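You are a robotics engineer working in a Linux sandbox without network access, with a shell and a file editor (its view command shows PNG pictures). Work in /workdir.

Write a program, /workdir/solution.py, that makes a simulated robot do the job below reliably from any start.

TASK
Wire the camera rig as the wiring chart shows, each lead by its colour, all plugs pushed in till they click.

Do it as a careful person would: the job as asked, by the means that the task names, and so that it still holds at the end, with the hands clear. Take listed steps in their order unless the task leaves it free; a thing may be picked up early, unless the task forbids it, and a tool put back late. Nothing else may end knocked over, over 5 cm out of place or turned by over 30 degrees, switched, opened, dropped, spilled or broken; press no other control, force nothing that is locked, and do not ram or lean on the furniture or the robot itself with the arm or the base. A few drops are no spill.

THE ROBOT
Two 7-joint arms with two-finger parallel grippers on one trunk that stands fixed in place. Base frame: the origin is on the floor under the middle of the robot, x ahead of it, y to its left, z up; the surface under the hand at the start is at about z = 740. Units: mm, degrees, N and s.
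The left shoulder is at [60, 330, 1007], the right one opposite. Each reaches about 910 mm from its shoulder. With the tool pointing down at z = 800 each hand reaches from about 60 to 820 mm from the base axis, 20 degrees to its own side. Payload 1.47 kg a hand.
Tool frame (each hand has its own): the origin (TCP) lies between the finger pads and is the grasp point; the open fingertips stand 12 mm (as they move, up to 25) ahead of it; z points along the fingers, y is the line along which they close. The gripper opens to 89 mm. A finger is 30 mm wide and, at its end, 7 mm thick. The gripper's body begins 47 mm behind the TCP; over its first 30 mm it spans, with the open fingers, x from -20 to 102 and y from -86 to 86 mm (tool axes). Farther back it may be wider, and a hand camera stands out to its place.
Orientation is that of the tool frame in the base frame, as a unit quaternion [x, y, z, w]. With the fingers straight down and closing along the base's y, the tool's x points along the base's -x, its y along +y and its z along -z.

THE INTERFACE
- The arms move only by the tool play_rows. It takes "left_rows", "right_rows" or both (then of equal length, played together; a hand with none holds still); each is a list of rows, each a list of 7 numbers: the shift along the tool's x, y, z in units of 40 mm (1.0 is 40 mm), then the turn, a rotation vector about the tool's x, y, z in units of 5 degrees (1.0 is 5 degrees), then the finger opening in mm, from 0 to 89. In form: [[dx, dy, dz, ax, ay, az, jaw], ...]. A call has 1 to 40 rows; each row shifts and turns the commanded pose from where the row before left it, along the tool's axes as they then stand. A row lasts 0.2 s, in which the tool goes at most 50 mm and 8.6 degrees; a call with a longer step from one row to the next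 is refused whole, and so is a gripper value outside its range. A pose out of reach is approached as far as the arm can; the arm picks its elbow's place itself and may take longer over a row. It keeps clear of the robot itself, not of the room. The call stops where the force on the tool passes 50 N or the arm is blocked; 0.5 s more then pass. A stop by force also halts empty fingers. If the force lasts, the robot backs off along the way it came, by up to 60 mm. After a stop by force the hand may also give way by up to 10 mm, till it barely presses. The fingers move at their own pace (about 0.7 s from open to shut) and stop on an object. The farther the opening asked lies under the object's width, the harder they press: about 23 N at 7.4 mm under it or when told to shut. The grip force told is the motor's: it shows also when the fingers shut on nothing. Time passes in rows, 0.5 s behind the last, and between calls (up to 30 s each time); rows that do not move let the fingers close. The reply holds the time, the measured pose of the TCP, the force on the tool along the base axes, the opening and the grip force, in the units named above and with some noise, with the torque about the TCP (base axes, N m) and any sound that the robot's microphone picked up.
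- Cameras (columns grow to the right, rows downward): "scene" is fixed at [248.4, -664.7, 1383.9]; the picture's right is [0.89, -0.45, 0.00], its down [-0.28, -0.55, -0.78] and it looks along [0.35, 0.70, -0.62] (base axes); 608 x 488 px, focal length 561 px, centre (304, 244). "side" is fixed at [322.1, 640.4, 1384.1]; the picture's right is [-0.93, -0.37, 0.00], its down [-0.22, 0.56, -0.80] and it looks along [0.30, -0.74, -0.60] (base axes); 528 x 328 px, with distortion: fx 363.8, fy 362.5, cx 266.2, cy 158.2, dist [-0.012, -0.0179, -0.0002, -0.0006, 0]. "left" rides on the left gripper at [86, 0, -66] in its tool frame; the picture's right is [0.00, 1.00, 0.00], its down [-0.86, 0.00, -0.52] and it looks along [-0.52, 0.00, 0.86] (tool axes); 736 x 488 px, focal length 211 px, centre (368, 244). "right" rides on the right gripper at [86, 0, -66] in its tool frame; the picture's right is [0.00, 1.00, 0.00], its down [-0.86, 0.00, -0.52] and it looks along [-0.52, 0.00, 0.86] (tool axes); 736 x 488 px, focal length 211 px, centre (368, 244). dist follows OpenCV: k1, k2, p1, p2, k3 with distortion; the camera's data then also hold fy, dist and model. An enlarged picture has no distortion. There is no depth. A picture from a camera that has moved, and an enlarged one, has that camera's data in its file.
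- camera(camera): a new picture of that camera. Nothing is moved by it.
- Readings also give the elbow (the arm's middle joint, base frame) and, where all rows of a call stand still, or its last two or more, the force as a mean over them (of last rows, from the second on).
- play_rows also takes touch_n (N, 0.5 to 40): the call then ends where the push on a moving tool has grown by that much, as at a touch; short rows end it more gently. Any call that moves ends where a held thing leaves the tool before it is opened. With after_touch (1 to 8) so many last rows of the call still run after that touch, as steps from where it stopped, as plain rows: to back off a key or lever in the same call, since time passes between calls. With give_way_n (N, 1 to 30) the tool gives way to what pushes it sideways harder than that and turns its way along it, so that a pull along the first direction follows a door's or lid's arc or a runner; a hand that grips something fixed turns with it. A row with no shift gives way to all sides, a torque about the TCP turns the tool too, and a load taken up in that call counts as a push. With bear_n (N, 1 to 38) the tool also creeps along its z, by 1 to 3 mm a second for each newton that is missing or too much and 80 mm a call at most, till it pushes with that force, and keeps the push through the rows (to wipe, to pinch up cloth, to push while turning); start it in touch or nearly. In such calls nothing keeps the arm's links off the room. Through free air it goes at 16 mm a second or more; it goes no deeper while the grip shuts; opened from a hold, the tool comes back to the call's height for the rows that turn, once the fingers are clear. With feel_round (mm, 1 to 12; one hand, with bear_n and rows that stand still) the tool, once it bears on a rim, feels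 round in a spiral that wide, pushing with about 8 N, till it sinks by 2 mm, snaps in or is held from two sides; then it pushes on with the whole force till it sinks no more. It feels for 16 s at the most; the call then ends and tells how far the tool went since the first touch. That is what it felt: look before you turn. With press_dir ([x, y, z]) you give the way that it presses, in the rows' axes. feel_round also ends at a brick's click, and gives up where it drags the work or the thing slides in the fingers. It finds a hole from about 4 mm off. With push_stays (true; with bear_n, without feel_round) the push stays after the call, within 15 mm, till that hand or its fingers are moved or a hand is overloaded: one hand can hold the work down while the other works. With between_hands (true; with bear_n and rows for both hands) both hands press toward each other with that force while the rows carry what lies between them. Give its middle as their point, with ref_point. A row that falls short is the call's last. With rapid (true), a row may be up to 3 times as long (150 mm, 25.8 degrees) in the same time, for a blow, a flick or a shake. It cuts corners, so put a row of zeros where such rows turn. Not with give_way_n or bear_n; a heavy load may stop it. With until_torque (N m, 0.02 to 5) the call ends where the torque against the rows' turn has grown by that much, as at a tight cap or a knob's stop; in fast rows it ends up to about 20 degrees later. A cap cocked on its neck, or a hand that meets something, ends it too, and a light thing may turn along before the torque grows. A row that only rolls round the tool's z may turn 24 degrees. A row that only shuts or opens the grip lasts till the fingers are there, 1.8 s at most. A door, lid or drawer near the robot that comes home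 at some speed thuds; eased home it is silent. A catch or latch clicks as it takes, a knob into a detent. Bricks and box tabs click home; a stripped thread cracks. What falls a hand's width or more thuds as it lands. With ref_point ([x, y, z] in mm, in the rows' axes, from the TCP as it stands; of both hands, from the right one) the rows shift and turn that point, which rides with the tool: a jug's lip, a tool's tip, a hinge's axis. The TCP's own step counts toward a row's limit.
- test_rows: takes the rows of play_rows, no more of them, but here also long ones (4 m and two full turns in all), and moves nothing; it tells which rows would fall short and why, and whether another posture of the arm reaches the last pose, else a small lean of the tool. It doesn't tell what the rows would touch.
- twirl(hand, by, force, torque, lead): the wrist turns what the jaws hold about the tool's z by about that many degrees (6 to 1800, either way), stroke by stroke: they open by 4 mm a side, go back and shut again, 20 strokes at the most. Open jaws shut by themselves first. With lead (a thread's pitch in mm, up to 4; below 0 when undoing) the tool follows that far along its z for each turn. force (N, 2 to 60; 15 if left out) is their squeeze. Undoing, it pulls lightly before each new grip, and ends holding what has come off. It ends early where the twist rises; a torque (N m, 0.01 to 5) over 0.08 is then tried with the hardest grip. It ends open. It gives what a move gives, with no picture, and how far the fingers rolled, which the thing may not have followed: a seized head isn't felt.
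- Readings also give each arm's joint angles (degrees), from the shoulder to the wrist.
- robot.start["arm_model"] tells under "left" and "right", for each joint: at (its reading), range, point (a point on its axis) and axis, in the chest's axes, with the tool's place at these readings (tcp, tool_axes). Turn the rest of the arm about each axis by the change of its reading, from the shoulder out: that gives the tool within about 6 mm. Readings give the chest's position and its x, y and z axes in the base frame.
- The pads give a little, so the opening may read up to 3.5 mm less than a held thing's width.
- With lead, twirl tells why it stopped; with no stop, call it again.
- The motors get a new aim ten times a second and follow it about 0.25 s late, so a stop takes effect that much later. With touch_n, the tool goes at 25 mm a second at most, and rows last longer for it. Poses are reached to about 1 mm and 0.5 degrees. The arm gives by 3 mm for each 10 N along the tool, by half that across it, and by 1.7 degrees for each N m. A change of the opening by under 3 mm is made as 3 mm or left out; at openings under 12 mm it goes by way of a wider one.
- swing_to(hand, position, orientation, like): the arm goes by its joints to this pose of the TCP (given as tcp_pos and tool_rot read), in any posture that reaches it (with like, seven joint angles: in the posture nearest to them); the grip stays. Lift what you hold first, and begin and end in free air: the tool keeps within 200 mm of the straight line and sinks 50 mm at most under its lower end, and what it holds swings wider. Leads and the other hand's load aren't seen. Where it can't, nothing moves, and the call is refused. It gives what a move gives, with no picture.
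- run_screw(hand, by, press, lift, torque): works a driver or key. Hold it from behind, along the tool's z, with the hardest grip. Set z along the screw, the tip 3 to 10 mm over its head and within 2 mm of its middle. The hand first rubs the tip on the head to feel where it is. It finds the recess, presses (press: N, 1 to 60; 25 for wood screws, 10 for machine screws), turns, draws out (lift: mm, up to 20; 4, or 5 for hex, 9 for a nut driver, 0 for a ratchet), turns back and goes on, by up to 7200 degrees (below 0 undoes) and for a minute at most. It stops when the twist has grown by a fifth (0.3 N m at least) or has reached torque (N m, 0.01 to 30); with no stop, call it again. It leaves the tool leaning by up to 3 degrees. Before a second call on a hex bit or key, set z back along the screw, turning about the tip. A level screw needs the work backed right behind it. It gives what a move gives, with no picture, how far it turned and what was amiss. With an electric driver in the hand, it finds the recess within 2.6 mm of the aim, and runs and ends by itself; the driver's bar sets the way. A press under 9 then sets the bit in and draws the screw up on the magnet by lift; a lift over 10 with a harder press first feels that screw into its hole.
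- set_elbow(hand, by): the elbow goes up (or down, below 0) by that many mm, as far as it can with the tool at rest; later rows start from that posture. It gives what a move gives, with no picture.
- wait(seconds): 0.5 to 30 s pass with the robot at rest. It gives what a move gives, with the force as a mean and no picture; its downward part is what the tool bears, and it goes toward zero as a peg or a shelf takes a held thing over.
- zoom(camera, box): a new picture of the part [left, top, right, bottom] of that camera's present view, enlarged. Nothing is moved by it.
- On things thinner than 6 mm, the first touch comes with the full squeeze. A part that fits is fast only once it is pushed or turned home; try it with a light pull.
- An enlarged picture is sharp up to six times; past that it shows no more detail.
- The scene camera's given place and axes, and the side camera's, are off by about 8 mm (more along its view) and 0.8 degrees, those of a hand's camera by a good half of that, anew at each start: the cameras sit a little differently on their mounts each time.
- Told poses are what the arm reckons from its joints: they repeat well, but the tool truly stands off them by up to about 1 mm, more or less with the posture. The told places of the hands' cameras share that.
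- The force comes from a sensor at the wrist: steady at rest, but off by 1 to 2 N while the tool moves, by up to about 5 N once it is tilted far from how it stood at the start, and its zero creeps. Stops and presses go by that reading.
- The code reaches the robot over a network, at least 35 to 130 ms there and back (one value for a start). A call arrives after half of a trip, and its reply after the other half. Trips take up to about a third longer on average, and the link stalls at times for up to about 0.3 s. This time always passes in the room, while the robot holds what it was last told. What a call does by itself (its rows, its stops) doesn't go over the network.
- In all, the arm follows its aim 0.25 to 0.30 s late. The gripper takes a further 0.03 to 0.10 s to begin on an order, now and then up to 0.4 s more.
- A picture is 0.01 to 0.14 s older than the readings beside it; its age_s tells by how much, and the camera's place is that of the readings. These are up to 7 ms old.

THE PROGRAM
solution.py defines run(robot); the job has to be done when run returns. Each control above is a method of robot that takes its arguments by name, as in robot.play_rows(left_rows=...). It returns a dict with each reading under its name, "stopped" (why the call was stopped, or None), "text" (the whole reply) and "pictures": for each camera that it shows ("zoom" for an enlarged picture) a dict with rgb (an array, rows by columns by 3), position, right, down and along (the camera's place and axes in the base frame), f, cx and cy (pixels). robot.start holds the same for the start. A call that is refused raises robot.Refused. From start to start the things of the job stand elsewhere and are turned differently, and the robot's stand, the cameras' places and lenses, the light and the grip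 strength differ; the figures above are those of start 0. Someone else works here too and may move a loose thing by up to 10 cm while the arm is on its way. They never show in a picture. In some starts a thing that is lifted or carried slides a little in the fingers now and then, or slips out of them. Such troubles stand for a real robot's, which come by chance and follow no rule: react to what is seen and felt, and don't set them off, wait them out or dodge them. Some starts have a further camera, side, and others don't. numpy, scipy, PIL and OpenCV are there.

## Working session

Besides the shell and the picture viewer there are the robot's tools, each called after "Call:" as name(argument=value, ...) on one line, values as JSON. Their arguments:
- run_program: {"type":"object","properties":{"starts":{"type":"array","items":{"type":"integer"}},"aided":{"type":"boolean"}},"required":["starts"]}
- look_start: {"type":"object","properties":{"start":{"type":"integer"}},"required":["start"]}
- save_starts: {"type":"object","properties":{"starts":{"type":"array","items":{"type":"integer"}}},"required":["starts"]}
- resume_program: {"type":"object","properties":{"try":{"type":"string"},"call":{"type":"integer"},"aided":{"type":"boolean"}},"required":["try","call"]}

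Start 0 reads:
t: 0.0
left_tcp_pos: [374.6, 113.3, 1089.7]
left_tool_rot: [0.0, 1.0, 0.0, 0.0]
left_ft_force: [0.0, 0.0, 0.0]
left_moment: [0.0, 0.0, 0.0]
left_gripper_width: 88.8
left_gripper_force: 0.0
left_joint angles: [52.0, -19.2, -14.3, 115.5, -4.7, 83.2, -140.9]
left_elbow: [39.9, 376.2, 1299.9]
right_tcp_pos: [423.9, -185.8, 1021.4]
right_tool_rot: [-0.001, 1.0, 0.0, 0.0]
right_ft_force: [0.0, 0.0, 0.0]
right_moment: [0.0, 0.0, 0.0]
right_gripper_width: 88.8
right_gripper_force: 0.1
right_joint angles: [81.4, -28.2, -49.6, 124.2, -21.8, 75.9, -139.1]
right_elbow: [82.9, -443.0, 1280.9]
chest position: [-0.1, -0.1, 1006.9]
chest axes: [[1.0, 0.0004, 0.0], [-0.0004, 1.0, 0.0], [0.0, 0.0, 1.0]]
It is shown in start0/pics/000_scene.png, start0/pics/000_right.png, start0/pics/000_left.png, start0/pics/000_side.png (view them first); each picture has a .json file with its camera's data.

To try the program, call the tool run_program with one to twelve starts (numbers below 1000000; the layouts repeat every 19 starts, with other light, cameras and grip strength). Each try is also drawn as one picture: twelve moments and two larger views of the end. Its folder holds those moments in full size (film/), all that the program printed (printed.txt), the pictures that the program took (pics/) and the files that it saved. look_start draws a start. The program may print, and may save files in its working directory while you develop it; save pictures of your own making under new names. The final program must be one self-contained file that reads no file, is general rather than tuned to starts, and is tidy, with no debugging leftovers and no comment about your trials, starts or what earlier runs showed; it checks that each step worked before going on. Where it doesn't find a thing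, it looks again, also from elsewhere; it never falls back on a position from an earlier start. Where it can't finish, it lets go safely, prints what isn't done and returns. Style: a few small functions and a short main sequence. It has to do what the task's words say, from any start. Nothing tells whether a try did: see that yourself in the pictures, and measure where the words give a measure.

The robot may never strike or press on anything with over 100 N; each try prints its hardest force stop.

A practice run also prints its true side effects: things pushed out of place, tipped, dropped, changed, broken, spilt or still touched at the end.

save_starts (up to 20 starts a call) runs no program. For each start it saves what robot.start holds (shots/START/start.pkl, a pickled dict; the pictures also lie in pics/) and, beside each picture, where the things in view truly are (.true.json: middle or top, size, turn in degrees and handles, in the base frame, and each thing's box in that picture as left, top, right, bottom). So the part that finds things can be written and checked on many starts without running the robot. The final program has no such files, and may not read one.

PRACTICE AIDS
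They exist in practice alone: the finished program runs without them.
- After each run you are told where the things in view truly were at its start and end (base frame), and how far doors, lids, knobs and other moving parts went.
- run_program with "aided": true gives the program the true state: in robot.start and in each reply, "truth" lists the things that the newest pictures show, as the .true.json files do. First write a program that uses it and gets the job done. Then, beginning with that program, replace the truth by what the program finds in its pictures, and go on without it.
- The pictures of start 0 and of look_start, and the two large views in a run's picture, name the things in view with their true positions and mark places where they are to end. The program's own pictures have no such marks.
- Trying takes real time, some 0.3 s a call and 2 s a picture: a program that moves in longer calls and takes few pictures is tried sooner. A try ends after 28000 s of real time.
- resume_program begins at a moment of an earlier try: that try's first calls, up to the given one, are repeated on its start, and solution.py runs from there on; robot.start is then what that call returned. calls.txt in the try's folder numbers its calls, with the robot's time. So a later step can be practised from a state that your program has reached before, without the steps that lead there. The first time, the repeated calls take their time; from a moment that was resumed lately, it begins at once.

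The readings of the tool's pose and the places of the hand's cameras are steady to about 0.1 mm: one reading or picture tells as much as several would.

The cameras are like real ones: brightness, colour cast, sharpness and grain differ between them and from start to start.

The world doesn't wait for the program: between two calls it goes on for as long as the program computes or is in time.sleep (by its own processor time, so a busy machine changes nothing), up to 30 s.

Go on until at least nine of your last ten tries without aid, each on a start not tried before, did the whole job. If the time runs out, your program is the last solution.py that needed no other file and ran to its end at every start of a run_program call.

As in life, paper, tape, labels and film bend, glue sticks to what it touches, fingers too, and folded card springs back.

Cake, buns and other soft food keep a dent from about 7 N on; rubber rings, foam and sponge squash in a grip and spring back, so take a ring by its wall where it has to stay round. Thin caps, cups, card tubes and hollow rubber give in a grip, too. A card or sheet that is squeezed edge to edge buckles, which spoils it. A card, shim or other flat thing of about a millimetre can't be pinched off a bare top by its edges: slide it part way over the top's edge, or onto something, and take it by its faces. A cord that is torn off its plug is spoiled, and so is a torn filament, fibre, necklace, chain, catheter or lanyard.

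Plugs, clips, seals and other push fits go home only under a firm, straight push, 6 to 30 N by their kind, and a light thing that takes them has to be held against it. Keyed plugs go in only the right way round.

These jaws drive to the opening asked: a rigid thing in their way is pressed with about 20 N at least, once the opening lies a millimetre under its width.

```bash
cd /workdir; ls -laR . | head -50; cat start0/pics/*.json; nproc; free -g; python3 -c "import cv2, numpy, scipy; print(cv2.__version__, numpy.__version__, scipy.__version__)"
```

```text
.:
total 16
drwxr-xr-x  4 agent agent 4096 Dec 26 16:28 .
drwxr-xr-x 22 root  root  4096 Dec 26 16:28 ..
drwxr-xr-x  2 agent agent 4096 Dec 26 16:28 pics
drwxr-xr-x  3 agent agent 4096 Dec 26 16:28 start0

./pics:
total 8
drwxr-xr-x 2 agent agent 4096 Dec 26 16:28 .
drwxr-xr-x 4 agent agent 4096 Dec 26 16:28 ..

./start0:
total 12
drwxr-xr-x 3 agent agent 4096 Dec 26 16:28 .
drwxr-xr-x 4 agent agent 4096 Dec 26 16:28 ..
drwxr-xr-x 2 agent agent 4096 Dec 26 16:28 pics

./start0/pics:
total 1644
drwxr-xr-x 2 agent agent   4096 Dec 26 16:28 .
drwxr-xr-x 3 agent agent   4096 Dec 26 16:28 ..
-rw-r--r-- 1 agent agent    193 Jan  1  1970 000_left.json
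-rw-r--r-- 1 agent agent 486619 Jan  1  1970 000_left.png
-rw-r--r-- 1 agent agent    190 Jan  1  1970 000_right.json
-rw-r--r-- 1 agent agent 426180 Jan  1  1970 000_right.png
-rw-r--r-- 1 agent agent    196 Jan  1  1970 000_scene.json
-rw-r--r-- 1 agent agent 471650 Jan  1  1970 000_scene.png
-rw-r--r-- 1 agent agent    275 Jan  1  1970 000_side.json
-rw-r--r-- 1 agent agent 265585 Jan  1  1970 000_side.png
{"position": [287.6, 113.2, 1155.8], "right": [-0.0004, 1.0, -0.0008], "down": [0.8566, 0.0008, 0.516], "along": [0.516, -0.0005, -0.8566], "f": 210.6, "cx": 368.0, "cy": 244.0, "age_s": 0.031}{"position": [337.3, -186.2, 1088.3], "right": [-0.0014, 1.0, 0.0], "down": [0.8562, 0.0011, 0.5167], "along": [0.5167, 0.0007, -0.8562], "f": 210.6, "cx": 368.0, "cy": 244.0, "age_s": 0.02}{"position": [248.4, -664.7, 1383.9], "right": [0.8935, -0.449, 0.0], "down": [-0.2786, -0.5543, -0.7843], "along": [0.3521, 0.7008, -0.6204], "f": 560.8, "cx": 304.0, "cy": 244.0, "age_s": 0.033}{"position": [322.1, 640.4, 1384.1], "right": [-0.9274, -0.374, 0.0], "down": [-0.2238, 0.5551, -0.8011], "along": [0.2996, -0.743, -0.5985], "f": 363.8, "cx": 266.2, "cy": 158.2, "fy": 362.5, "dist": [-0.012, -0.0179, -0.0002, -0.0006, 0], "model": "radial", "age_s": 0.026}2
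               total        used        free      shared  buff/cache   available
Mem:               3           0           3           0           0           3
Swap:              0           0           0
4.12.0 2.3.5 1.16.1
```

View /workdir/start0/pics/000_scene.png

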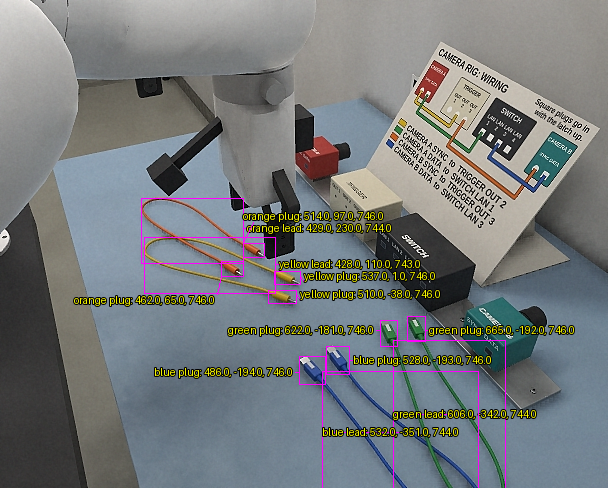

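View /workdir/start0/pics/000_right.png

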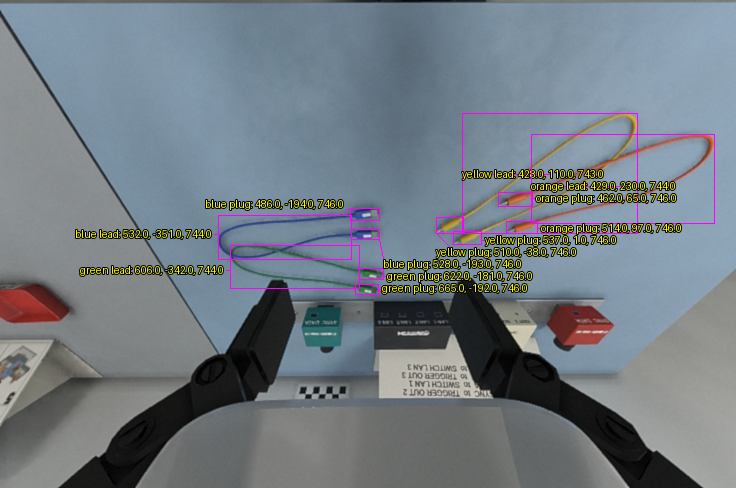

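View /workdir/start0/pics/000_left.png

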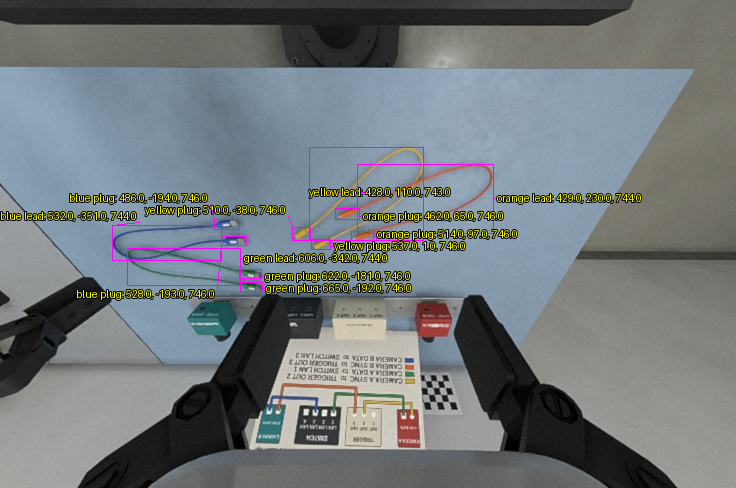

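View /workdir/start0/pics/000_side.png

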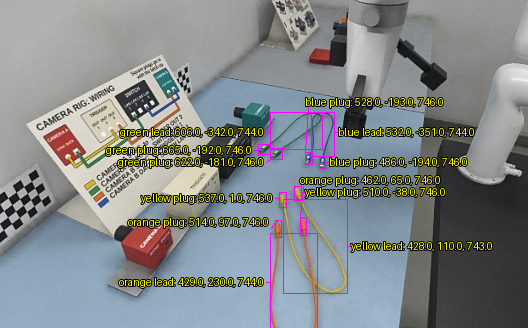

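Call:
save_starts(starts=[0,1,2,3,4,5,6,7,8,9,10,11,12,13,14,15,16,17,18])

```text
shots/0: start.pkl, pics/000_scene.true.json, pics/000_right.true.json, pics/000_left.true.json, pics/000_side.true.json
shots/1: start.pkl, pics/000_scene.true.json, pics/000_right.true.json, pics/000_left.true.json, pics/000_side.true.json
shots/2: start.pkl, pics/000_scene.true.json, pics/000_right.true.json, pics/000_left.true.json, pics/000_side.true.json
shots/3: start.pkl, pics/000_scene.true.json, pics/000_right.true.json, pics/000_left.true.json, pics/000_side.true.json
shots/4: start.pkl, pics/000_scene.true.json, pics/000_right.true.json, pics/000_left.true.json, pics/000_side.true.json
shots/5: start.pkl, pics/000_scene.true.json, pics/000_right.true.json, pics/000_left.true.json, pics/000_side.true.json
shots/6: start.pkl, pics/000_scene.true.json, pics/000_right.true.json, pics/000_left.true.json, pics/000_side.true.json
shots/7: start.pkl, pics/000_scene.true.json, pics/000_right.true.json, pics/000_left.true.json, pics/000_side.true.json
shots/8: start.pkl, pics/000_scene.true.json, pics/000_right.true.json, pics/000_left.true.json, pics/000_side.true.json
shots/9: start.pkl, pics/000_scene.true.json, pics/000_right.true.json, pics/000_left.true.json, pics/000_side.true.json
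shots/10: start.pkl, pics/000_scene.true.json, pics/000_right.true.json, pics/000_left.true.json, pics/000_side.true.json
shots/11: start.pkl, pics/000_scene.true.json, pics/000_right.true.json, pics/000_left.true.json, pics/000_side.true.json
shots/12: start.pkl, pics/000_scene.true.json, pics/000_right.true.json, pics/000_left.true.json, pics/000_side.true.json
shots/13: start.pkl, pics/000_scene.true.json, pics/000_right.true.json, pics/000_left.true.json, pics/000_side.true.json
shots/14: start.pkl, pics/000_scene.true.json, pics/000_right.true.json, pics/000_left.true.json, pics/000_side.true.json
shots/15: start.pkl, pics/000_scene.true.json, pics/000_right.true.json, pics/000_left.true.json, pics/000_side.true.json
shots/16: start.pkl, pics/000_scene.true.json, pics/000_right.true.json, pics/000_left.true.json, pics/000_side.true.json
shots/17: start.pkl, pics/000_scene.true.json, pics/000_right.true.json, pics/000_left.true.json, pics/000_side.true.json
shots/18: start.pkl, pics/000_scene.true.json, pics/000_right.true.json, pics/000_left.true.json, pics/000_side.true.json
```

```bash
cd /workdir; ls -la shots/0 shots/0/pics; cat shots/0/pics/000_scene.true.json; echo; cat shots/0/pics/000_left.true.json; python3 -c "
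import pickle
d=pickle.load(open('shots/0/start.pkl','rb'))
for k,v in d.items():
    if k=='pictures':
        for c,p in v.items(): print(c,{a:(b if a!='rgb' else b.shape) for a,b in p.items()})
    else: print(k,v)
"; pip list 2>/dev/null
```

```text
shots/0:
total 3500
drwxr-xr-x  3 agent agent    4096 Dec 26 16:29 .
drwxr-xr-x 21 agent agent    4096 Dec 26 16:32 ..
drwxr-xr-x  2 agent agent    4096 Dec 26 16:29 pics
-rw-r--r--  1 agent agent 3569814 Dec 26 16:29 start.pkl

shots/0/pics:
total 1668
drwxr-xr-x 2 agent agent   4096 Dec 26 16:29 .
drwxr-xr-x 3 agent agent   4096 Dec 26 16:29 ..
-rw-r--r-- 1 agent agent    193 Jan  1  1970 000_left.json
-rw-r--r-- 1 agent agent 496172 Jan  1  1970 000_left.png
-rw-r--r-- 1 agent agent   2226 Jan  1  1970 000_left.true.json
-rw-r--r-- 1 agent agent    190 Jan  1  1970 000_right.json
-rw-r--r-- 1 agent agent 430758 Jan  1  1970 000_right.png
-rw-r--r-- 1 agent agent   2226 Jan  1  1970 000_right.true.json
-rw-r--r-- 1 agent agent    196 Jan  1  1970 000_scene.json
-rw-r--r-- 1 agent agent 470625 Jan  1  1970 000_scene.png
-rw-r--r-- 1 agent agent   2226 Jan  1  1970 000_scene.true.json
-rw-r--r-- 1 agent agent    275 Jan  1  1970 000_side.json
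-rw-r--r-- 1 agent agent 259308 Jan  1  1970 000_side.png
-rw-r--r-- 1 agent agent   2226 Jan  1  1970 000_side.true.json
{"time_s": 0.0, "things": [{"name": "yellow lead", "centre": [428.0, 110.0, 743.0], "corners": [[337.0, 181.0, 742.0], [496.0, -18.0, 746.0], [525.0, 22.0, 746.0], [369.0, 210.0, 742.0]], "top_z": 746.0, "box": [144, 237, 275, 293]}, {"name": "yellow plug", "centre": [510.0, -38.0, 746.0], "size": [13.0, 13.0, 52.0], "yaw": -145.0, "tilt": 90, "foot_top_z": [740.0, 753.0], "box": [268, 290, 296, 303]}, {"name": "yellow plug", "centre": [537.0, 1.0, 746.0], "size": [13.0, 13.0, 52.0], "yaw": -151.0, "tilt": 90, "foot_top_z": [740.0, 753.0], "box": [274, 271, 300, 284]}, {"name": "green lead", "centre": [606.0, -342.0, 744.0], "corners": [[561.0, -451.0, 743.0], [598.0, -459.0, 742.0], [660.0, -215.0, 746.0], [617.0, -204.0, 746.0]], "top_z": 747.0, "box": [393, 340, 505, 488]}, {"name": "green plug", "centre": [622.0, -181.0, 746.0], "size": [14.0, 13.0, 51.0], "yaw": -13.0, "tilt": 90, "foot_top_z": [740.0, 753.0], "box": [380, 320, 397, 346]}, {"name": "green plug", "centre": [665.0, -192.0, 746.0], "size": [14.0, 13.0, 51.0], "yaw": -13.0, "tilt": 90, "foot_top_z": [740.0, 753.0], "box": [407, 316, 425, 341]}, {"name": "orange lead", "centre": [429.0, 230.0, 744.0], "corners": [[367.0, 327.0, 742.0], [452.0, 87.0, 746.0], [505.0, 119.0, 746.0], [406.0, 344.0, 742.0]], "top_z": 747.0, "box": [141, 198, 243, 263]}, {"name": "orange plug", "centre": [462.0, 65.0, 746.0], "size": [13.0, 13.0, 52.0], "yaw": -157.0, "tilt": 90, "foot_top_z": [740.0, 753.0], "box": [221, 261, 243, 276]}, {"name": "orange plug", "centre": [514.0, 97.0, 746.0], "size": [13.0, 13.0, 52.0], "yaw": -158.0, "tilt": 90, "foot_top_z": [740.0, 753.0], "box": [243, 243, 264, 257]},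 {"name": "blue lead", "centre": [532.0, -351.0, 744.0], "corners": [[490.0, -217.0, 747.0], [532.0, -467.0, 744.0], [573.0, -460.0, 747.0], [529.0, -216.0, 746.0]], "top_z": 747.0, "box": [322, 371, 478, 488]}, {"name": "blue plug", "centre": [486.0, -194.0, 746.0], "size": [14.0, 13.0, 51.0], "yaw": 9.0, "tilt": 90, "foot_top_z": [740.0, 753.0], "box": [299, 356, 325, 384]}, {"name": "blue plug", "centre": [528.0, -193.0, 746.0], "size": [14.0, 13.0, 51.0], "yaw": 3.0, "tilt": 90, "foot_top_z": [740.0, 753.0], "box": [326, 346, 349, 374]}]}
{"time_s": 0.0, "things": [{"name": "yellow lead", "centre": [428.0, 110.0, 743.0], "corners": [[337.0, 181.0, 742.0], [496.0, -18.0, 746.0], [525.0, 22.0, 746.0], [369.0, 210.0, 742.0]], "top_z": 746.0, "box": [309, 147, 423, 240]}, {"name": "yellow plug", "centre": [510.0, -38.0, 746.0], "size": [13.0, 13.0, 52.0], "yaw": -145.0, "tilt": 90, "foot_top_z": [740.0, 753.0], "box": [292, 227, 310, 240]}, {"name": "yellow plug", "centre": [537.0, 1.0, 746.0], "size": [13.0, 13.0, 52.0], "yaw": -151.0, "tilt": 90, "foot_top_z": [740.0, 753.0], "box": [311, 239, 330, 249]}, {"name": "green lead", "centre": [606.0, -342.0, 744.0], "corners": [[561.0, -451.0, 743.0], [598.0, -459.0, 742.0], [660.0, -215.0, 746.0], [617.0, -204.0, 746.0]], "top_z": 747.0, "box": [127, 248, 240, 285]}, {"name": "green plug", "centre": [622.0, -181.0, 746.0], "size": [14.0, 13.0, 51.0], "yaw": -13.0, "tilt": 90, "foot_top_z": [740.0, 753.0], "box": [239, 269, 261, 278]}, {"name": "green plug", "centre": [665.0, -192.0, 746.0], "size": [14.0, 13.0, 51.0], "yaw": -13.0, "tilt": 90, "foot_top_z": [740.0, 753.0], "box": [240, 282, 262, 291]}, {"name": "orange lead", "centre": [429.0, 230.0, 744.0], "corners": [[367.0, 327.0, 742.0], [452.0, 87.0, 746.0], [505.0,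 119.0, 746.0], [406.0, 344.0, 742.0]], "top_z": 747.0, "box": [357, 164, 493, 233]}, {"name": "orange plug", "centre": [462.0, 65.0, 746.0], "size": [13.0, 13.0, 52.0], "yaw": -157.0, "tilt": 90, "foot_top_z": [740.0, 753.0], "box": [335, 208, 359, 219]}, {"name": "orange plug", "centre": [514.0, 97.0, 746.0], "size": [13.0, 13.0, 52.0], "yaw": -158.0, "tilt": 90, "foot_top_z": [740.0, 753.0], "box": [351, 231, 373, 240]}, {"name": "blue lead", "centre": [532.0, -351.0, 744.0], "corners": [[490.0, -217.0, 747.0], [532.0, -467.0, 744.0], [573.0, -460.0, 747.0], [529.0, -216.0, 746.0]], "top_z": 747.0, "box": [112, 225, 221, 260]}, {"name": "blue plug", "centre": [486.0, -194.0, 746.0], "size": [14.0, 13.0, 51.0], "yaw": 9.0, "tilt": 90, "foot_top_z": [740.0, 753.0], "box": [214, 219, 239, 229]}, {"name": "blue plug", "centre": [528.0, -193.0, 746.0], "size": [14.0, 13.0, 51.0], "yaw": 3.0, "tilt": 90, "foot_top_z": [740.0, 753.0], "box": [221, 236, 246, 245]}]}stopped None
text t: 0.0
left_tcp_pos: [374.6, 113.3, 1089.7]
left_tool_rot: [0.0, 1.0, 0.0, 0.0]
left_ft_force: [0.0, 0.0, 0.0]
left_moment: [0.0, 0.0, 0.0]
left_gripper_width: 88.8
left_gripper_force: 0.0
left_joint angles: [52.0, -19.2, -14.3, 115.5, -4.7, 83.2, -140.9]
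left_elbow: [39.9, 376.2, 1299.9]
right_tcp_pos: [423.9, -185.8, 1021.4]
right_tool_rot: [-0.001, 1.0, 0.0, 0.0]
right_ft_force: [0.0, 0.0, 0.0]
right_moment: [0.0, 0.0, 0.0]
right_gripper_width: 88.8
right_gripper_force: 0.1
right_joint angles: [81.4, -28.2, -49.6, 124.2, -21.8, 75.9, -139.1]
right_elbow: [82.9, -443.0, 1280.9]
chest position: [-0.1, -0.1, 1006.9]
chest axes: [[1.0, 0.0004, 0.0], [-0.0004, 1.0, 0.0], [0.0, 0.0, 1.0]]
t 0.0
left_tcp_pos [374.6, 113.3, 1089.7]
left_tool_rot [0.0, 1.0, 0.0, 0.0]
left_ft_force [0.0, 0.0, 0.0]
left_moment [0.0, 0.0, 0.0]
left_gripper_width 88.8
left_gripper_force 0.0
left_joint angles [52.0, -19.2, -14.3, 115.5, -4.7, 83.2, -140.9]
left_elbow [39.9, 376.2, 1299.9]
right_tcp_pos [423.9, -185.8, 1021.4]
right_tool_rot [-0.001, 1.0, 0.0, 0.0]
right_ft_force [0.0, 0.0, 0.0]
right_moment [0.0, 0.0, 0.0]
right_gripper_width 88.8
right_gripper_force 0.1
right_joint angles [81.4, -28.2, -49.6, 124.2, -21.8, 75.9, -139.1]
right_elbow [82.9, -443.0, 1280.9]
chest position [-0.1, -0.1, 1006.9]
chest axes [[1.0, 0.0004, 0.0], [-0.0004, 1.0, 0.0], [0.0, 0.0, 1.0]]
scene {'position': array([ 248.4, -664.7, 1383.9]), 'right': array([ 0.8935, -0.449 ,  0.    ]), 'down': array([-0.2786, -0.5543, -0.7843]), 'along': array([ 0.3521,  0.7008, -0.6204]), 'f': 560.8, 'cx': 304.0, 'cy': 244.0, 'age_s': 0.033, 'rgb': (488, 608, 3)}
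right {'position': array([ 337.3, -186.2, 1088.3]), 'right': array([-0.0014,  1.    ,  0.    ]), 'down': array([0.8562, 0.0011, 0.5167]), 'along': array([ 5.167e-01,  7.000e-04, -8.562e-01]), 'f': 210.6, 'cx': 368.0, 'cy': 244.0, 'age_s': 0.02, 'rgb': (488, 736, 3)}
left {'position': array([ 287.6,  113.2, 1155.8]), 'right': array([-4.e-04,  1.e+00, -8.e-04]), 'down': array([8.566e-01, 8.000e-04, 5.160e-01]), 'along': array([ 5.160e-01, -5.000e-04, -8.566e-01]), 'f': 210.6, 'cx': 368.0, 'cy': 244.0, 'age_s': 0.031, 'rgb': (488, 736, 3)}
side {'position': array([ 322.1,  640.4, 1384.1]), 'right': array([-0.9274, -0.374 ,  0.    ]), 'down': array([-0.2238,  0.5551, -0.8011]), 'along': array([ 0.2996, -0.743 , -0.5985]), 'f': 363.8, 'cx': 266.2, 'cy': 158.2, 'fy': 362.5, 'dist': array([-0.012 , -0.0179, -0.0002, -0.0006,  0.    ]), 'model': 'radial', 'age_s': 0.026, 'rgb': (328, 528, 3)}
arm_model {'left': {'at': [52.03, -19.22, -14.3, 115.51, -4.71, 83.16, -140.93], 'range': [[-175.0, 175.0], [-116.0, 118.0], [-175.0, 175.0], [-3.0, 181.0], [-175.0, 175.0], [-95.0, 178.0], [-175.0, 175.0]], 'point': [[60.0, 330.0, 0.0], [60.0, 330.0, 0.0], [0.6, 406.0, 276.7], [40.4, 376.2, 293.4], [315.6, 161.1, 329.4], [315.6, 161.1, 329.4], [374.7, 113.2, 232.5]], 'axis': [[0.0, 0.0, -1.0], [0.7883, 0.6153, 0.0], [0.2026, -0.2595, -0.9442], [0.6204, 0.7801, -0.0813], [-0.7711, 0.6256, 0.1187], [0.63, 0.7766, 0.0001], [-0.0003, 0.0001, 1.0]], 'slides': [False, False, False, False, False, False, False], 'tcp': [374.7, 113.1, 82.7], 'tool_axes': [[-1.0, -0.0002, -0.0003], [-0.0002, 1.0, -0.0001], [0.0003, -0.0001, -1.0]]}, 'right': {'at': [81.38, -28.2, -49.58, 124.22, -21.78, 75.94, -139.13], 'range': [[-175.0, 175.0], [-116.0, 118.0], [-175.0, 175.0], [-3.0, 181.0], [-175.0, 175.0], [-95.0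, 178.0], [-175.0, 175.0]], 'point': [[60.0, -330.0, 0.0], [60.0, -330.0, 0.0], [39.3, -466.9, 258.2], [83.3, -443.2, 274.3], [366.3, -235.8, 261.2], [366.3, -235.8, 261.2], [423.8, -186.0, 164.2]], 'axis': [[0.0, 0.0, 1.0], [-0.9887, 0.1499, 0.0], [-0.0708, -0.4672, 0.8813], [-0.5405, 0.7605, 0.3598], [0.7331, 0.6356, -0.2423], [-0.6551, 0.7555, -0.0003], [0.0007, 0.0002, -1.0]], 'slides': [False, False, False, False, False, False, False], 'tcp': [423.9, -186.0, 14.4], 'tool_axes': [[-1.0, -0.0011, -0.0007], [-0.0011, 1.0, 0.0002], [0.0007, 0.0002, -1.0]]}}
```

```bash
cd /workdir; mkdir -p v; python3 -c "
from PIL import Image
import glob
for g in range(0,19,6):
    W=Image.new('RGB',(608*3,488*2))
    for i in range(6):
        if g+i>18: break
        im=Image.open(f'shots/{g+i}/pics/000_scene.png'); print(g+i,im.size)
        W.paste(im,((i%3)*608,(i//3)*488))
    W.save(f'v/scene_{g}.png')
"
```

```text
0 (608, 488)
1 (608, 488)
2 (608, 488)
3 (608, 488)
4 (608, 488)
5 (608, 488)
6 (608, 488)
7 (608, 488)
8 (608, 488)
9 (608, 488)
10 (608, 488)
11 (608, 488)
12 (608, 488)
13 (608, 488)
14 (608, 488)
15 (608, 488)
16 (608, 488)
17 (608, 488)
18 (608, 488)
```

View /workdir/v/scene_0.png

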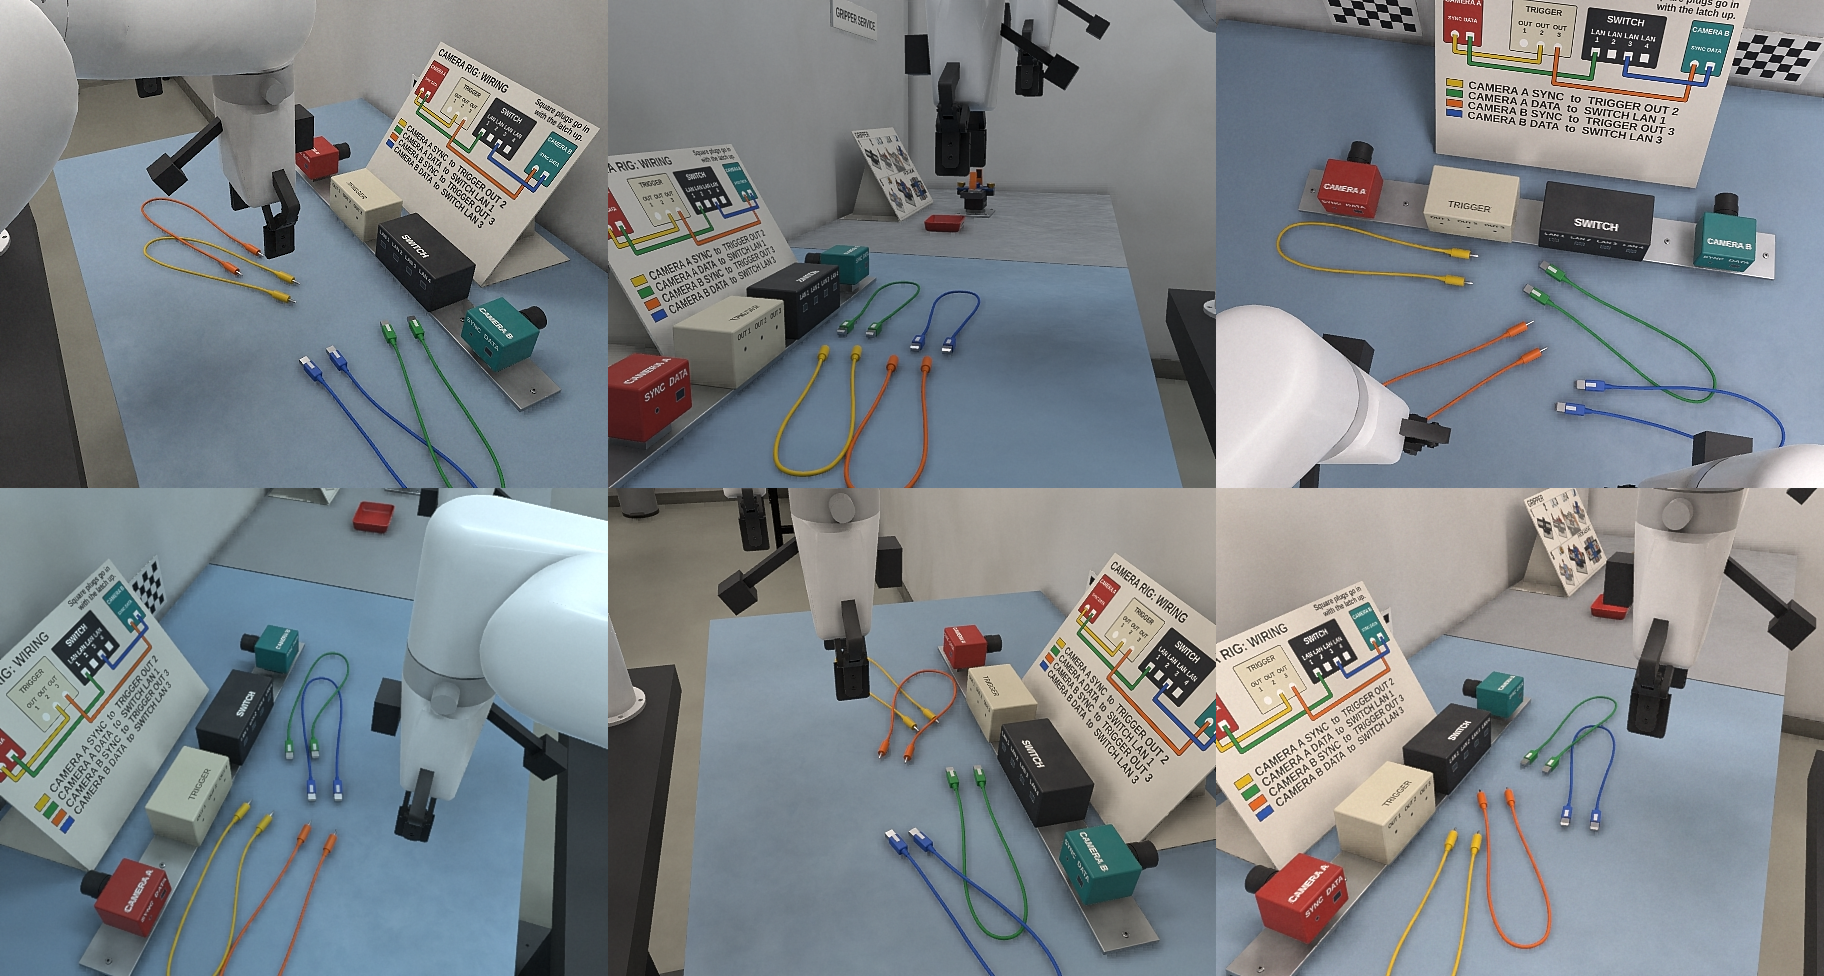

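View /workdir/v/scene_6.png

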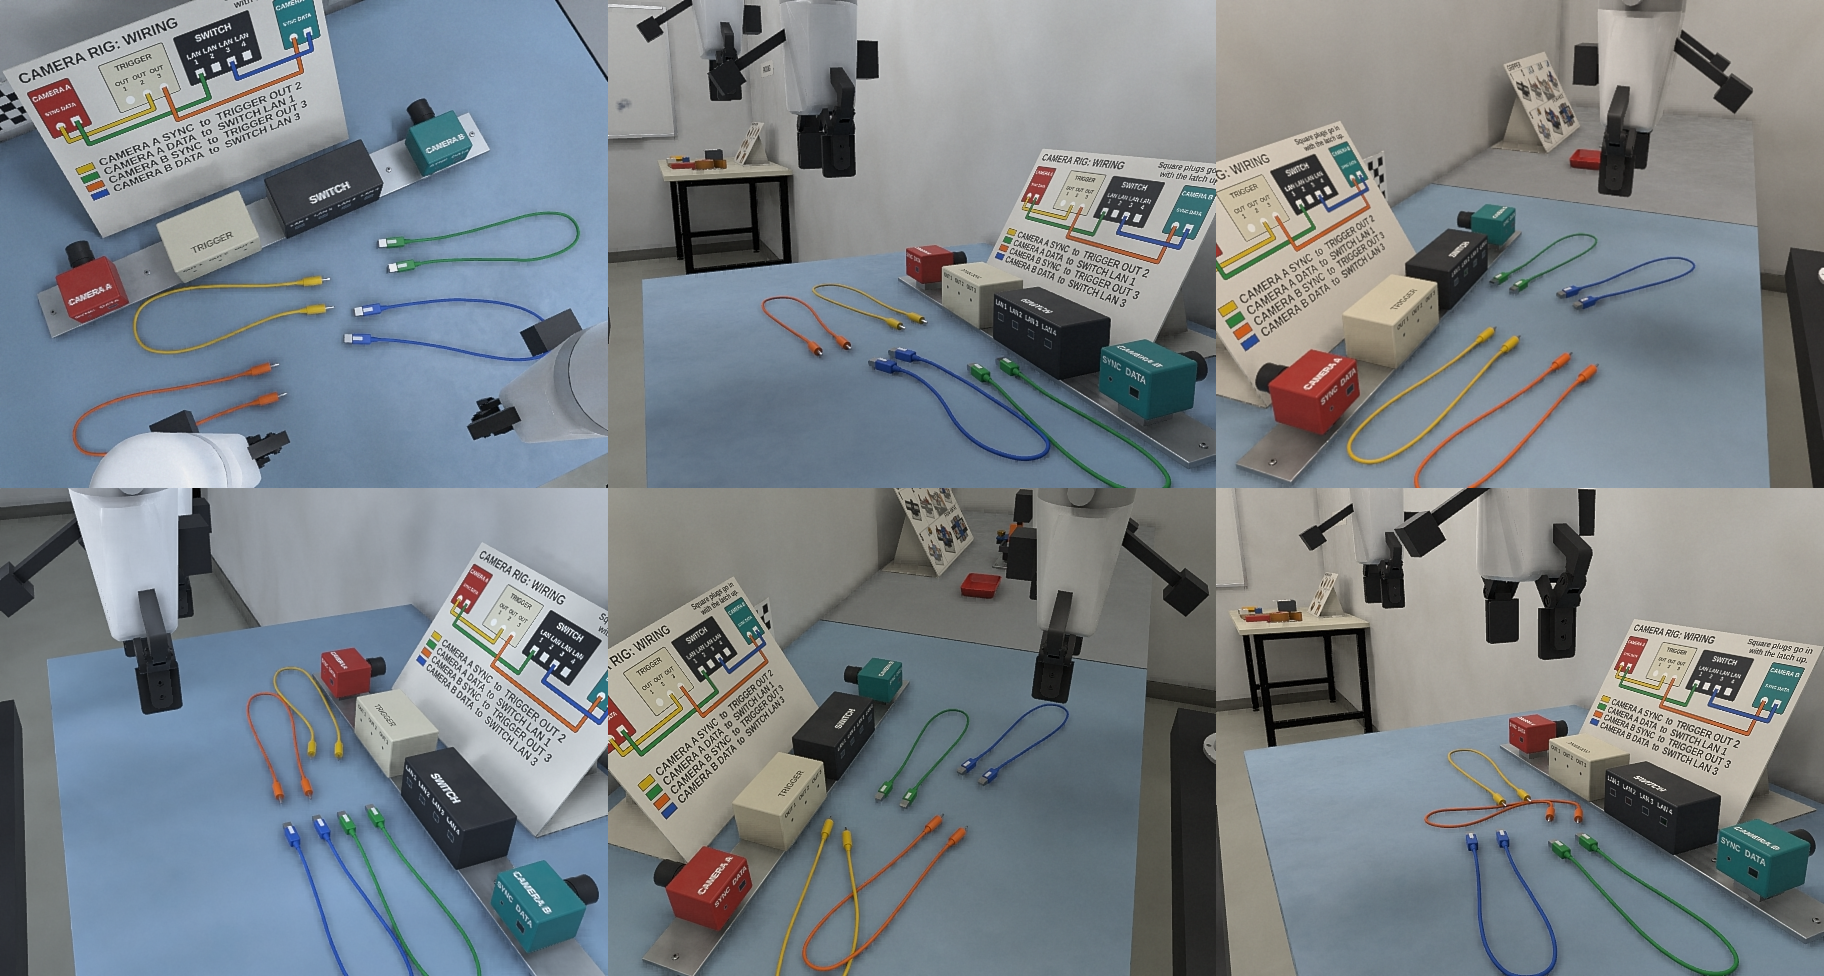

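View /workdir/v/scene_12.png

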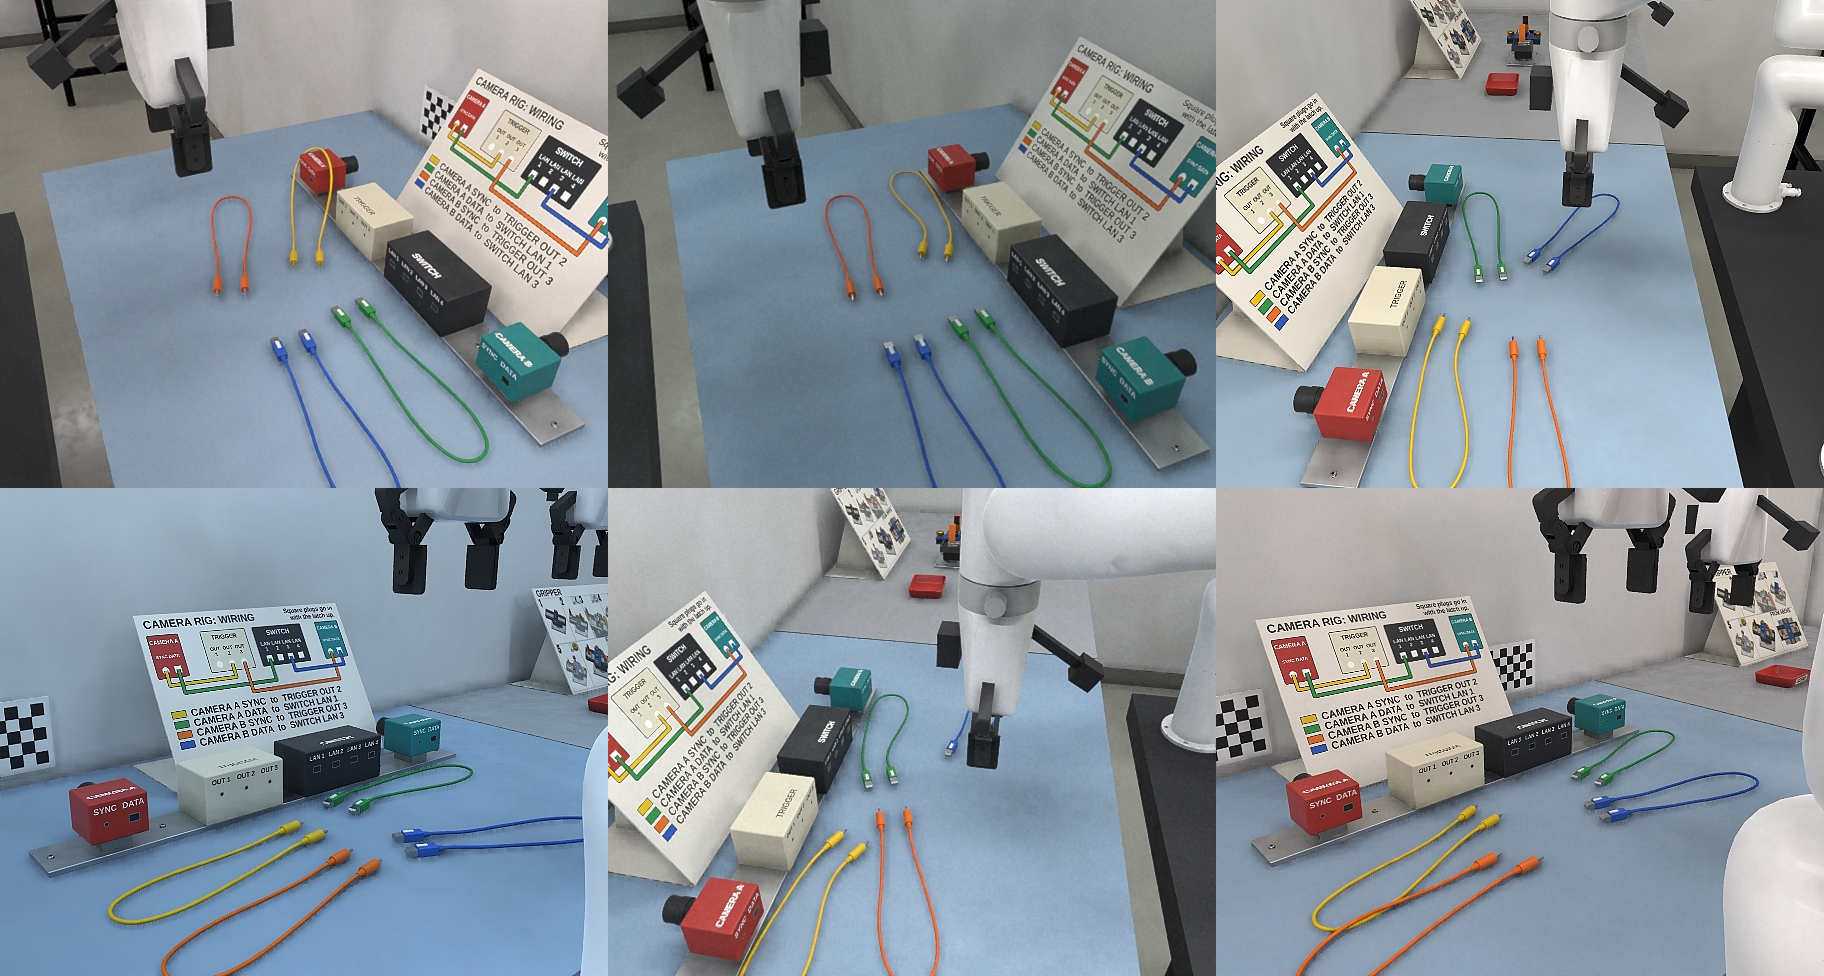

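```bash
cd /workdir; python3 -c "
import json,pickle
for s in range(19):
    d=pickle.load(open(f'shots/{s}/start.pkl','rb'))
    T={}
    for c in ['scene','left','right','side']:
        for t in json.load(open(f'shots/{s}/pics/000_{c}.true.json'))['things']:
            T[(t['name'],tuple(t['centre']))]=t
    print(s,d['left_tcp_pos'],d['right_tcp_pos'],d['left_tool_rot'],d['right_tool_rot'],d['chest position'],d['chest axes'][0])
    print('   ',' | '.join(f\"{k[0][:2]} {int(k[1][0])},{int(k[1][1])},{int(k[1][2])} y{t.get('yaw')} t{t.get('tilt')}\" for k,t in T.items() if 'plug' in k[0]), [k for k in T if 'plug' not in k[0] and 'lead' not in k[0]])
"
python3 -c "
from PIL import Image
W=Image.new('RGB',(736*2,488*3))
for i,s in enumerate([1,4,11,12,9,16]):
    im=Image.open(f'shots/{s}/pics/000_left.png')
    W.paste(im,((i%2)*736,(i//2)*488))
W.save(f'v/left.png')
"
```

```text
0 [374.6, 113.3, 1089.7] [423.9, -185.8, 1021.4] [0.0, 1.0, 0.0, 0.0] [-0.001, 1.0, 0.0, 0.0] [-0.1, -0.1, 1006.9] [1.0, 0.0004, 0.0]
    ye 510,-38,746 y-145.0 t90 | ye 537,1,746 y-151.0 t90 | gr 622,-181,746 y-13.0 t90 | gr 665,-192,746 y-13.0 t90 | or 462,65,746 y-157.0 t90 | or 514,97,746 y-158.0 t90 | bl 486,-194,746 y9.0 t90 | bl 528,-193,746 y3.0 t90 []
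1 [441.9, 136.5, 1018.4] [409.0, -215.2, 1098.5] [-0.001, 1.0, 0.0, -0.001] [-0.001, 1.0, 0.0, -0.001] [0.0, 0.0, 1007.0] [1.0, 0.0004, 0.0]
    ye 607,4,746 y-165.0 t90 | ye 650,15,746 y-165.0 t90 | gr 613,-90,746 y2.0 t90 | gr 657,-89,746 y2.0 t90 | or 507,17,746 y-171.0 t90 | or 550,24,746 y-171.0 t90 | bl 493,-56,746 y2.0 t90 | bl 537,-55,746 y2.0 t90 []
2 [377.5, 104.9, 1097.2] [348.7, -178.7, 1114.0] [0.0, 1.0, 0.0, 0.0] [0.0, 1.0, 0.0, 0.001] [-0.1, 0.2, 1006.9] [1.0, 0.0, 0.0]
    ye 629,98,746 y179.0 t90 | ye 673,98,746 y179.0 t90 | gr 624,-28,746 y-24.0 t90 | gr 664,-46,746 y-26.0 t90 | or 535,-31,746 y-144.0 t90 | or 570,-6,746 y-144.0 t90 | bl 468,-100,746 y1.0 t90 | bl 505,-124,747 y5.0 t89 []
3 [398.2, 236.2, 1060.4] [432.7, -164.8, 1064.7] [0.0, 1.0, 0.0, 0.0] [0.0, 1.0, -0.002, 0.0] [0.1, -0.0, 1007.1] [1.0, 0.0004, 0.0]
    ye 622,129,746 y167.0 t90 | ye 665,119,746 y167.0 t90 | gr 595,-48,746 y23.0 t90 | gr 637,-31,746 y22.0 t90 | or 512,132,746 y174.0 t90 | or 556,127,746 y174.0 t90 | bl 530,29,746 y18.0 t90 | bl 572,43,746 y21.0 t90 []
4 [367.1, 135.1, 1115.0] [442.9, -134.0, 1063.5] [-0.001, 1.0, -0.002, -0.001] [-0.003, 1.0, -0.001, 0.001] [0.0, 0.1, 1007.0] [1.0, 0.0, 0.0]
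    ye 584,159,746 y-159.0 t90 | ye 625,175,746 y-159.0 t90 | gr 616,4,746 y-3.0 t90 | gr 659,-1,746 y-7.0 t90 | or 524,100,746 y153.0 t90 | or 563,80,746 y153.0 t90 | bl 503,-108,746 y21.0 t90 | bl 538,-111,747 y25.0 t89 []
5 [376.3, 107.5, 1079.2] [386.1, -254.8, 1124.1] [0.0, 1.0, 0.0, 0.0] [-0.001, 1.0, 0.0, 0.0] [0.2, -0.0, 1007.0] [1.0, 0.0004, 0.0]
    ye 614,13,746 y-162.0 t90 | ye 650,21,746 y-166.0 t90 | gr 583,-216,747 y-7.0 t88 | gr 625,-221,746 y-8.0 t90 | or 613,-104,746 y-147.0 t90 | or 650,-80,746 y-146.0 t90 | bl 473,-106,746 y12.0 t90 | bl 516,-97,746 y12.0 t90 []
6 [426.8, 177.0, 1041.1] [368.7, -130.4, 1118.8] [-0.001, 1.0, -0.002, -0.001] [0.001, 1.0, 0.001, -0.001] [-0.1, -0.1, 1007.2] [1.0, 0.0, 0.0]
    ye 582,-14,746 y163.0 t90 | ye 624,-27,746 y163.0 t90 | gr 588,-163,746 y-14.0 t90 | gr 628,-165,746 y-19.0 t90 | or 491,103,746 y172.0 t90 | or 535,97,746 y172.0 t90 | bl 515,-54,746 y-26.0 t90 | bl 548,-86,746 y-15.0 t90 []
7 [368.2, 134.8, 1108.2] [422.3, -189.3, 1031.5] [-0.001, 1.0, 0.001, 0.0] [0.0, 1.0, 0.0, 0.0] [-0.0, -0.0, 1007.0] [1.0, 0.0004, 0.0]
    ye 596,59,746 y-166.0 t90 | ye 639,70,746 y-166.0 t90 | gr 626,-159,746 y0.0 t90 | gr 670,-158,746 y1.0 t90 | or 453,12,746 y-175.0 t90 | or 497,16,746 y-175.0 t90 | bl 523,-85,746 y31.0 t90 | bl 561,-62,746 y31.0 t90 []
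8 [418.1, 198.3, 1061.2] [442.9, -135.8, 1048.9] [0.0, 1.0, 0.0, 0.0] [0.001, 1.0, 0.0, 0.0] [0.1, -0.2, 1007.1] [1.0, 0.0, 0.0]
    ye 578,86,746 y167.0 t90 | ye 621,76,746 y167.0 t90 | gr 626,-91,746 y-16.0 t90 | gr 668,-103,746 y-16.0 t90 | or 455,115,746 y161.0 t90 | or 496,100,746 y161.0 t90 | bl 503,-74,746 y-36.0 t90 | bl 539,-100,746 y-36.0 t90 []
9 [429.1, 174.0, 1026.9] [353.2, -168.3, 1111.1] [0.0, 1.0, 0.0, 0.0] [0.0, 1.0, -0.001, -0.001] [-0.1, 0.1, 1006.9] [1.0, 0.0, 0.0]
    ye 617,136,746 y157.0 t90 | ye 658,119,746 y157.0 t90 | gr 603,-44,746 y0.0 t90 | gr 647,-45,746 y0.0 t90 | or 534,54,746 y172.0 t90 | or 577,48,746 y172.0 t90 | bl 522,-41,746 y0.0 t90 | bl 566,-41,746 y0.0 t90 []
10 [364.7, 143.3, 1106.1] [422.5, -188.8, 1067.4] [-0.001, 1.0, 0.0, 0.0] [0.0, 1.0, 0.0, 0.001] [0.1, 0.2, 1006.9] [1.0, 0.0004, 0.0]
    ye 631,100,747 y-151.0 t89 | ye 669,88,746 y-167.0 t90 | gr 576,-19,746 y-4.0 t90 | gr 620,-22,746 y-4.0 t90 | or 478,38,746 y162.0 t90 | or 520,24,746 y162.0 t90 | bl 467,-115,746 y-21.0 t90 | bl 509,-131,746 y-21.0 t90 []
11 [428.7, 174.3, 1073.5] [436.1, -256.4, 1068.1] [-0.001, 1.0, 0.0, -0.001] [-0.001, 1.0, 0.0, 0.0] [0.0, -0.1, 1007.1] [1.0, 0.0004, 0.0]
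    ye 579,105,746 y176.0 t90 | ye 623,102,746 y176.0 t90 | gr 580,-85,746 y-1.0 t90 | gr 624,-86,746 y-1.0 t90 | or 624,19,746 y145.0 t90 | or 660,-6,746 y145.0 t90 | bl 481,-7,746 y-16.0 t90 | bl 524,-19,746 y-16.0 t90 []
12 [436.8, 152.3, 1025.6] [362.7, -148.2, 1122.9] [0.001, 1.0, -0.001, 0.001] [-0.001, 1.0, -0.002, 0.001] [0.1, -0.0, 1007.0] [1.0, 0.0, 0.0]
    ye 587,93,746 y155.0 t90 | ye 628,74,746 y155.0 t90 | gr 592,-73,746 y3.0 t90 | gr 636,-71,746 y3.0 t90 | or 445,77,746 y160.0 t90 | or 486,62,746 y160.0 t90 | bl 479,-96,746 y-3.0 t90 | bl 523,-98,746 y-3.0 t90 []
13 [428.4, 175.3, 1065.1] [353.5, -168.3, 1103.4] [0.0, 1.0, 0.0, 0.0] [-0.001, 1.0, 0.0, 0.001] [0.0, -0.1, 1007.0] [1.0, 0.0, 0.0]
    ye 609,110,746 y150.0 t90 | ye 647,88,746 y150.0 t90 | gr 588,-84,746 y5.0 t90 | gr 632,-80,746 y5.0 t90 | or 467,54,746 y171.0 t90 | or 511,48,746 y171.0 t90 | bl 481,-100,746 y-2.0 t90 | bl 525,-102,746 y-2.0 t90 []
14 [456.3, 191.6, 1080.6] [428.1, -176.4, 1081.1] [-0.001, 1.0, 0.0, 0.0] [0.0, 1.0, 0.0, 0.0] [-0.0, -0.0, 1006.8] [1.0, 0.0004, 0.0]
    ye 621,133,746 y173.0 t90 | ye 665,128,746 y173.0 t90 | gr 580,-17,746 y14.0 t90 | gr 623,-6,746 y14.0 t90 | or 494,161,746 y-171.0 t90 | or 537,168,746 y-171.0 t90 | bl 488,-46,746 y-29.0 t90 | bl 526,-67,746 y-29.0 t90 []
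15 [361.9, 149.4, 1087.2] [420.5, -192.0, 1087.9] [0.0, 1.0, 0.0, 0.0] [-0.001, 1.0, 0.0, 0.002] [0.0, -0.1, 1006.9] [1.0, 0.0004, 0.0]
    ye 589,108,746 y-172.0 t90 | ye 633,114,746 y-172.0 t90 | gr 629,-12,746 y16.0 t90 | gr 671,1,746 y16.0 t90 | or 482,113,746 y-168.0 t90 | or 525,122,746 y-168.0 t90 | bl 472,26,746 y-25.0 t90 | bl 512,8,746 y-25.0 t90 []
16 [438.6, 147.5, 1025.5] [425.1, -182.9, 1060.3] [0.0, 1.0, -0.001, 0.0] [0.0, 1.0, 0.0, 0.0] [0.0, 0.1, 1007.0] [1.0, 0.0004, 0.0]
    ye 616,95,746 y156.0 t90 | ye 656,77,746 y156.0 t90 | gr 606,-90,746 y24.0 t90 | gr 646,-72,746 y24.0 t90 | or 558,9,746 y-162.0 t90 | or 600,22,746 y-162.0 t90 | bl 471,-181,746 y-10.0 t90 | bl 514,-189,746 y-10.0 t90 []
17 [367.5, 134.6, 1097.0] [430.8, -170.1, 1048.3] [0.0, 1.0, 0.0, 0.0] [0.0, 1.0, 0.0, 0.001] [-0.0, -0.0, 1006.9] [1.0, 0.0004, 0.0]
    ye 604,91,746 y-169.0 t90 | ye 647,99,746 y-160.0 t90 | gr 590,-138,746 y12.0 t90 | gr 633,-129,746 y12.0 t90 | or 485,127,746 y-179.0 t90 | or 527,160,746 y-178.0 t90 | bl 496,-55,746 y-17.0 t90 | bl 539,-67,746 y-17.0 t90 []
18 [424.3, 183.3, 1080.5] [433.5, -236.7, 1021.3] [0.0, 1.0, 0.0, 0.0] [0.0, 1.0, 0.0, 0.0] [-0.0, 0.1, 1007.0] [1.0, 0.0004, 0.0]
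    ye 590,123,747 y149.0 t89 | ye 634,100,746 y149.0 t90 | gr 612,-75,746 y20.0 t90 | gr 653,-60,746 y20.0 t90 | or 569,2,746 y-176.0 t90 | or 612,5,746 y-176.0 t90 | bl 514,-158,746 y32.0 t90 | bl 552,-135,746 y32.0 t90 []
```

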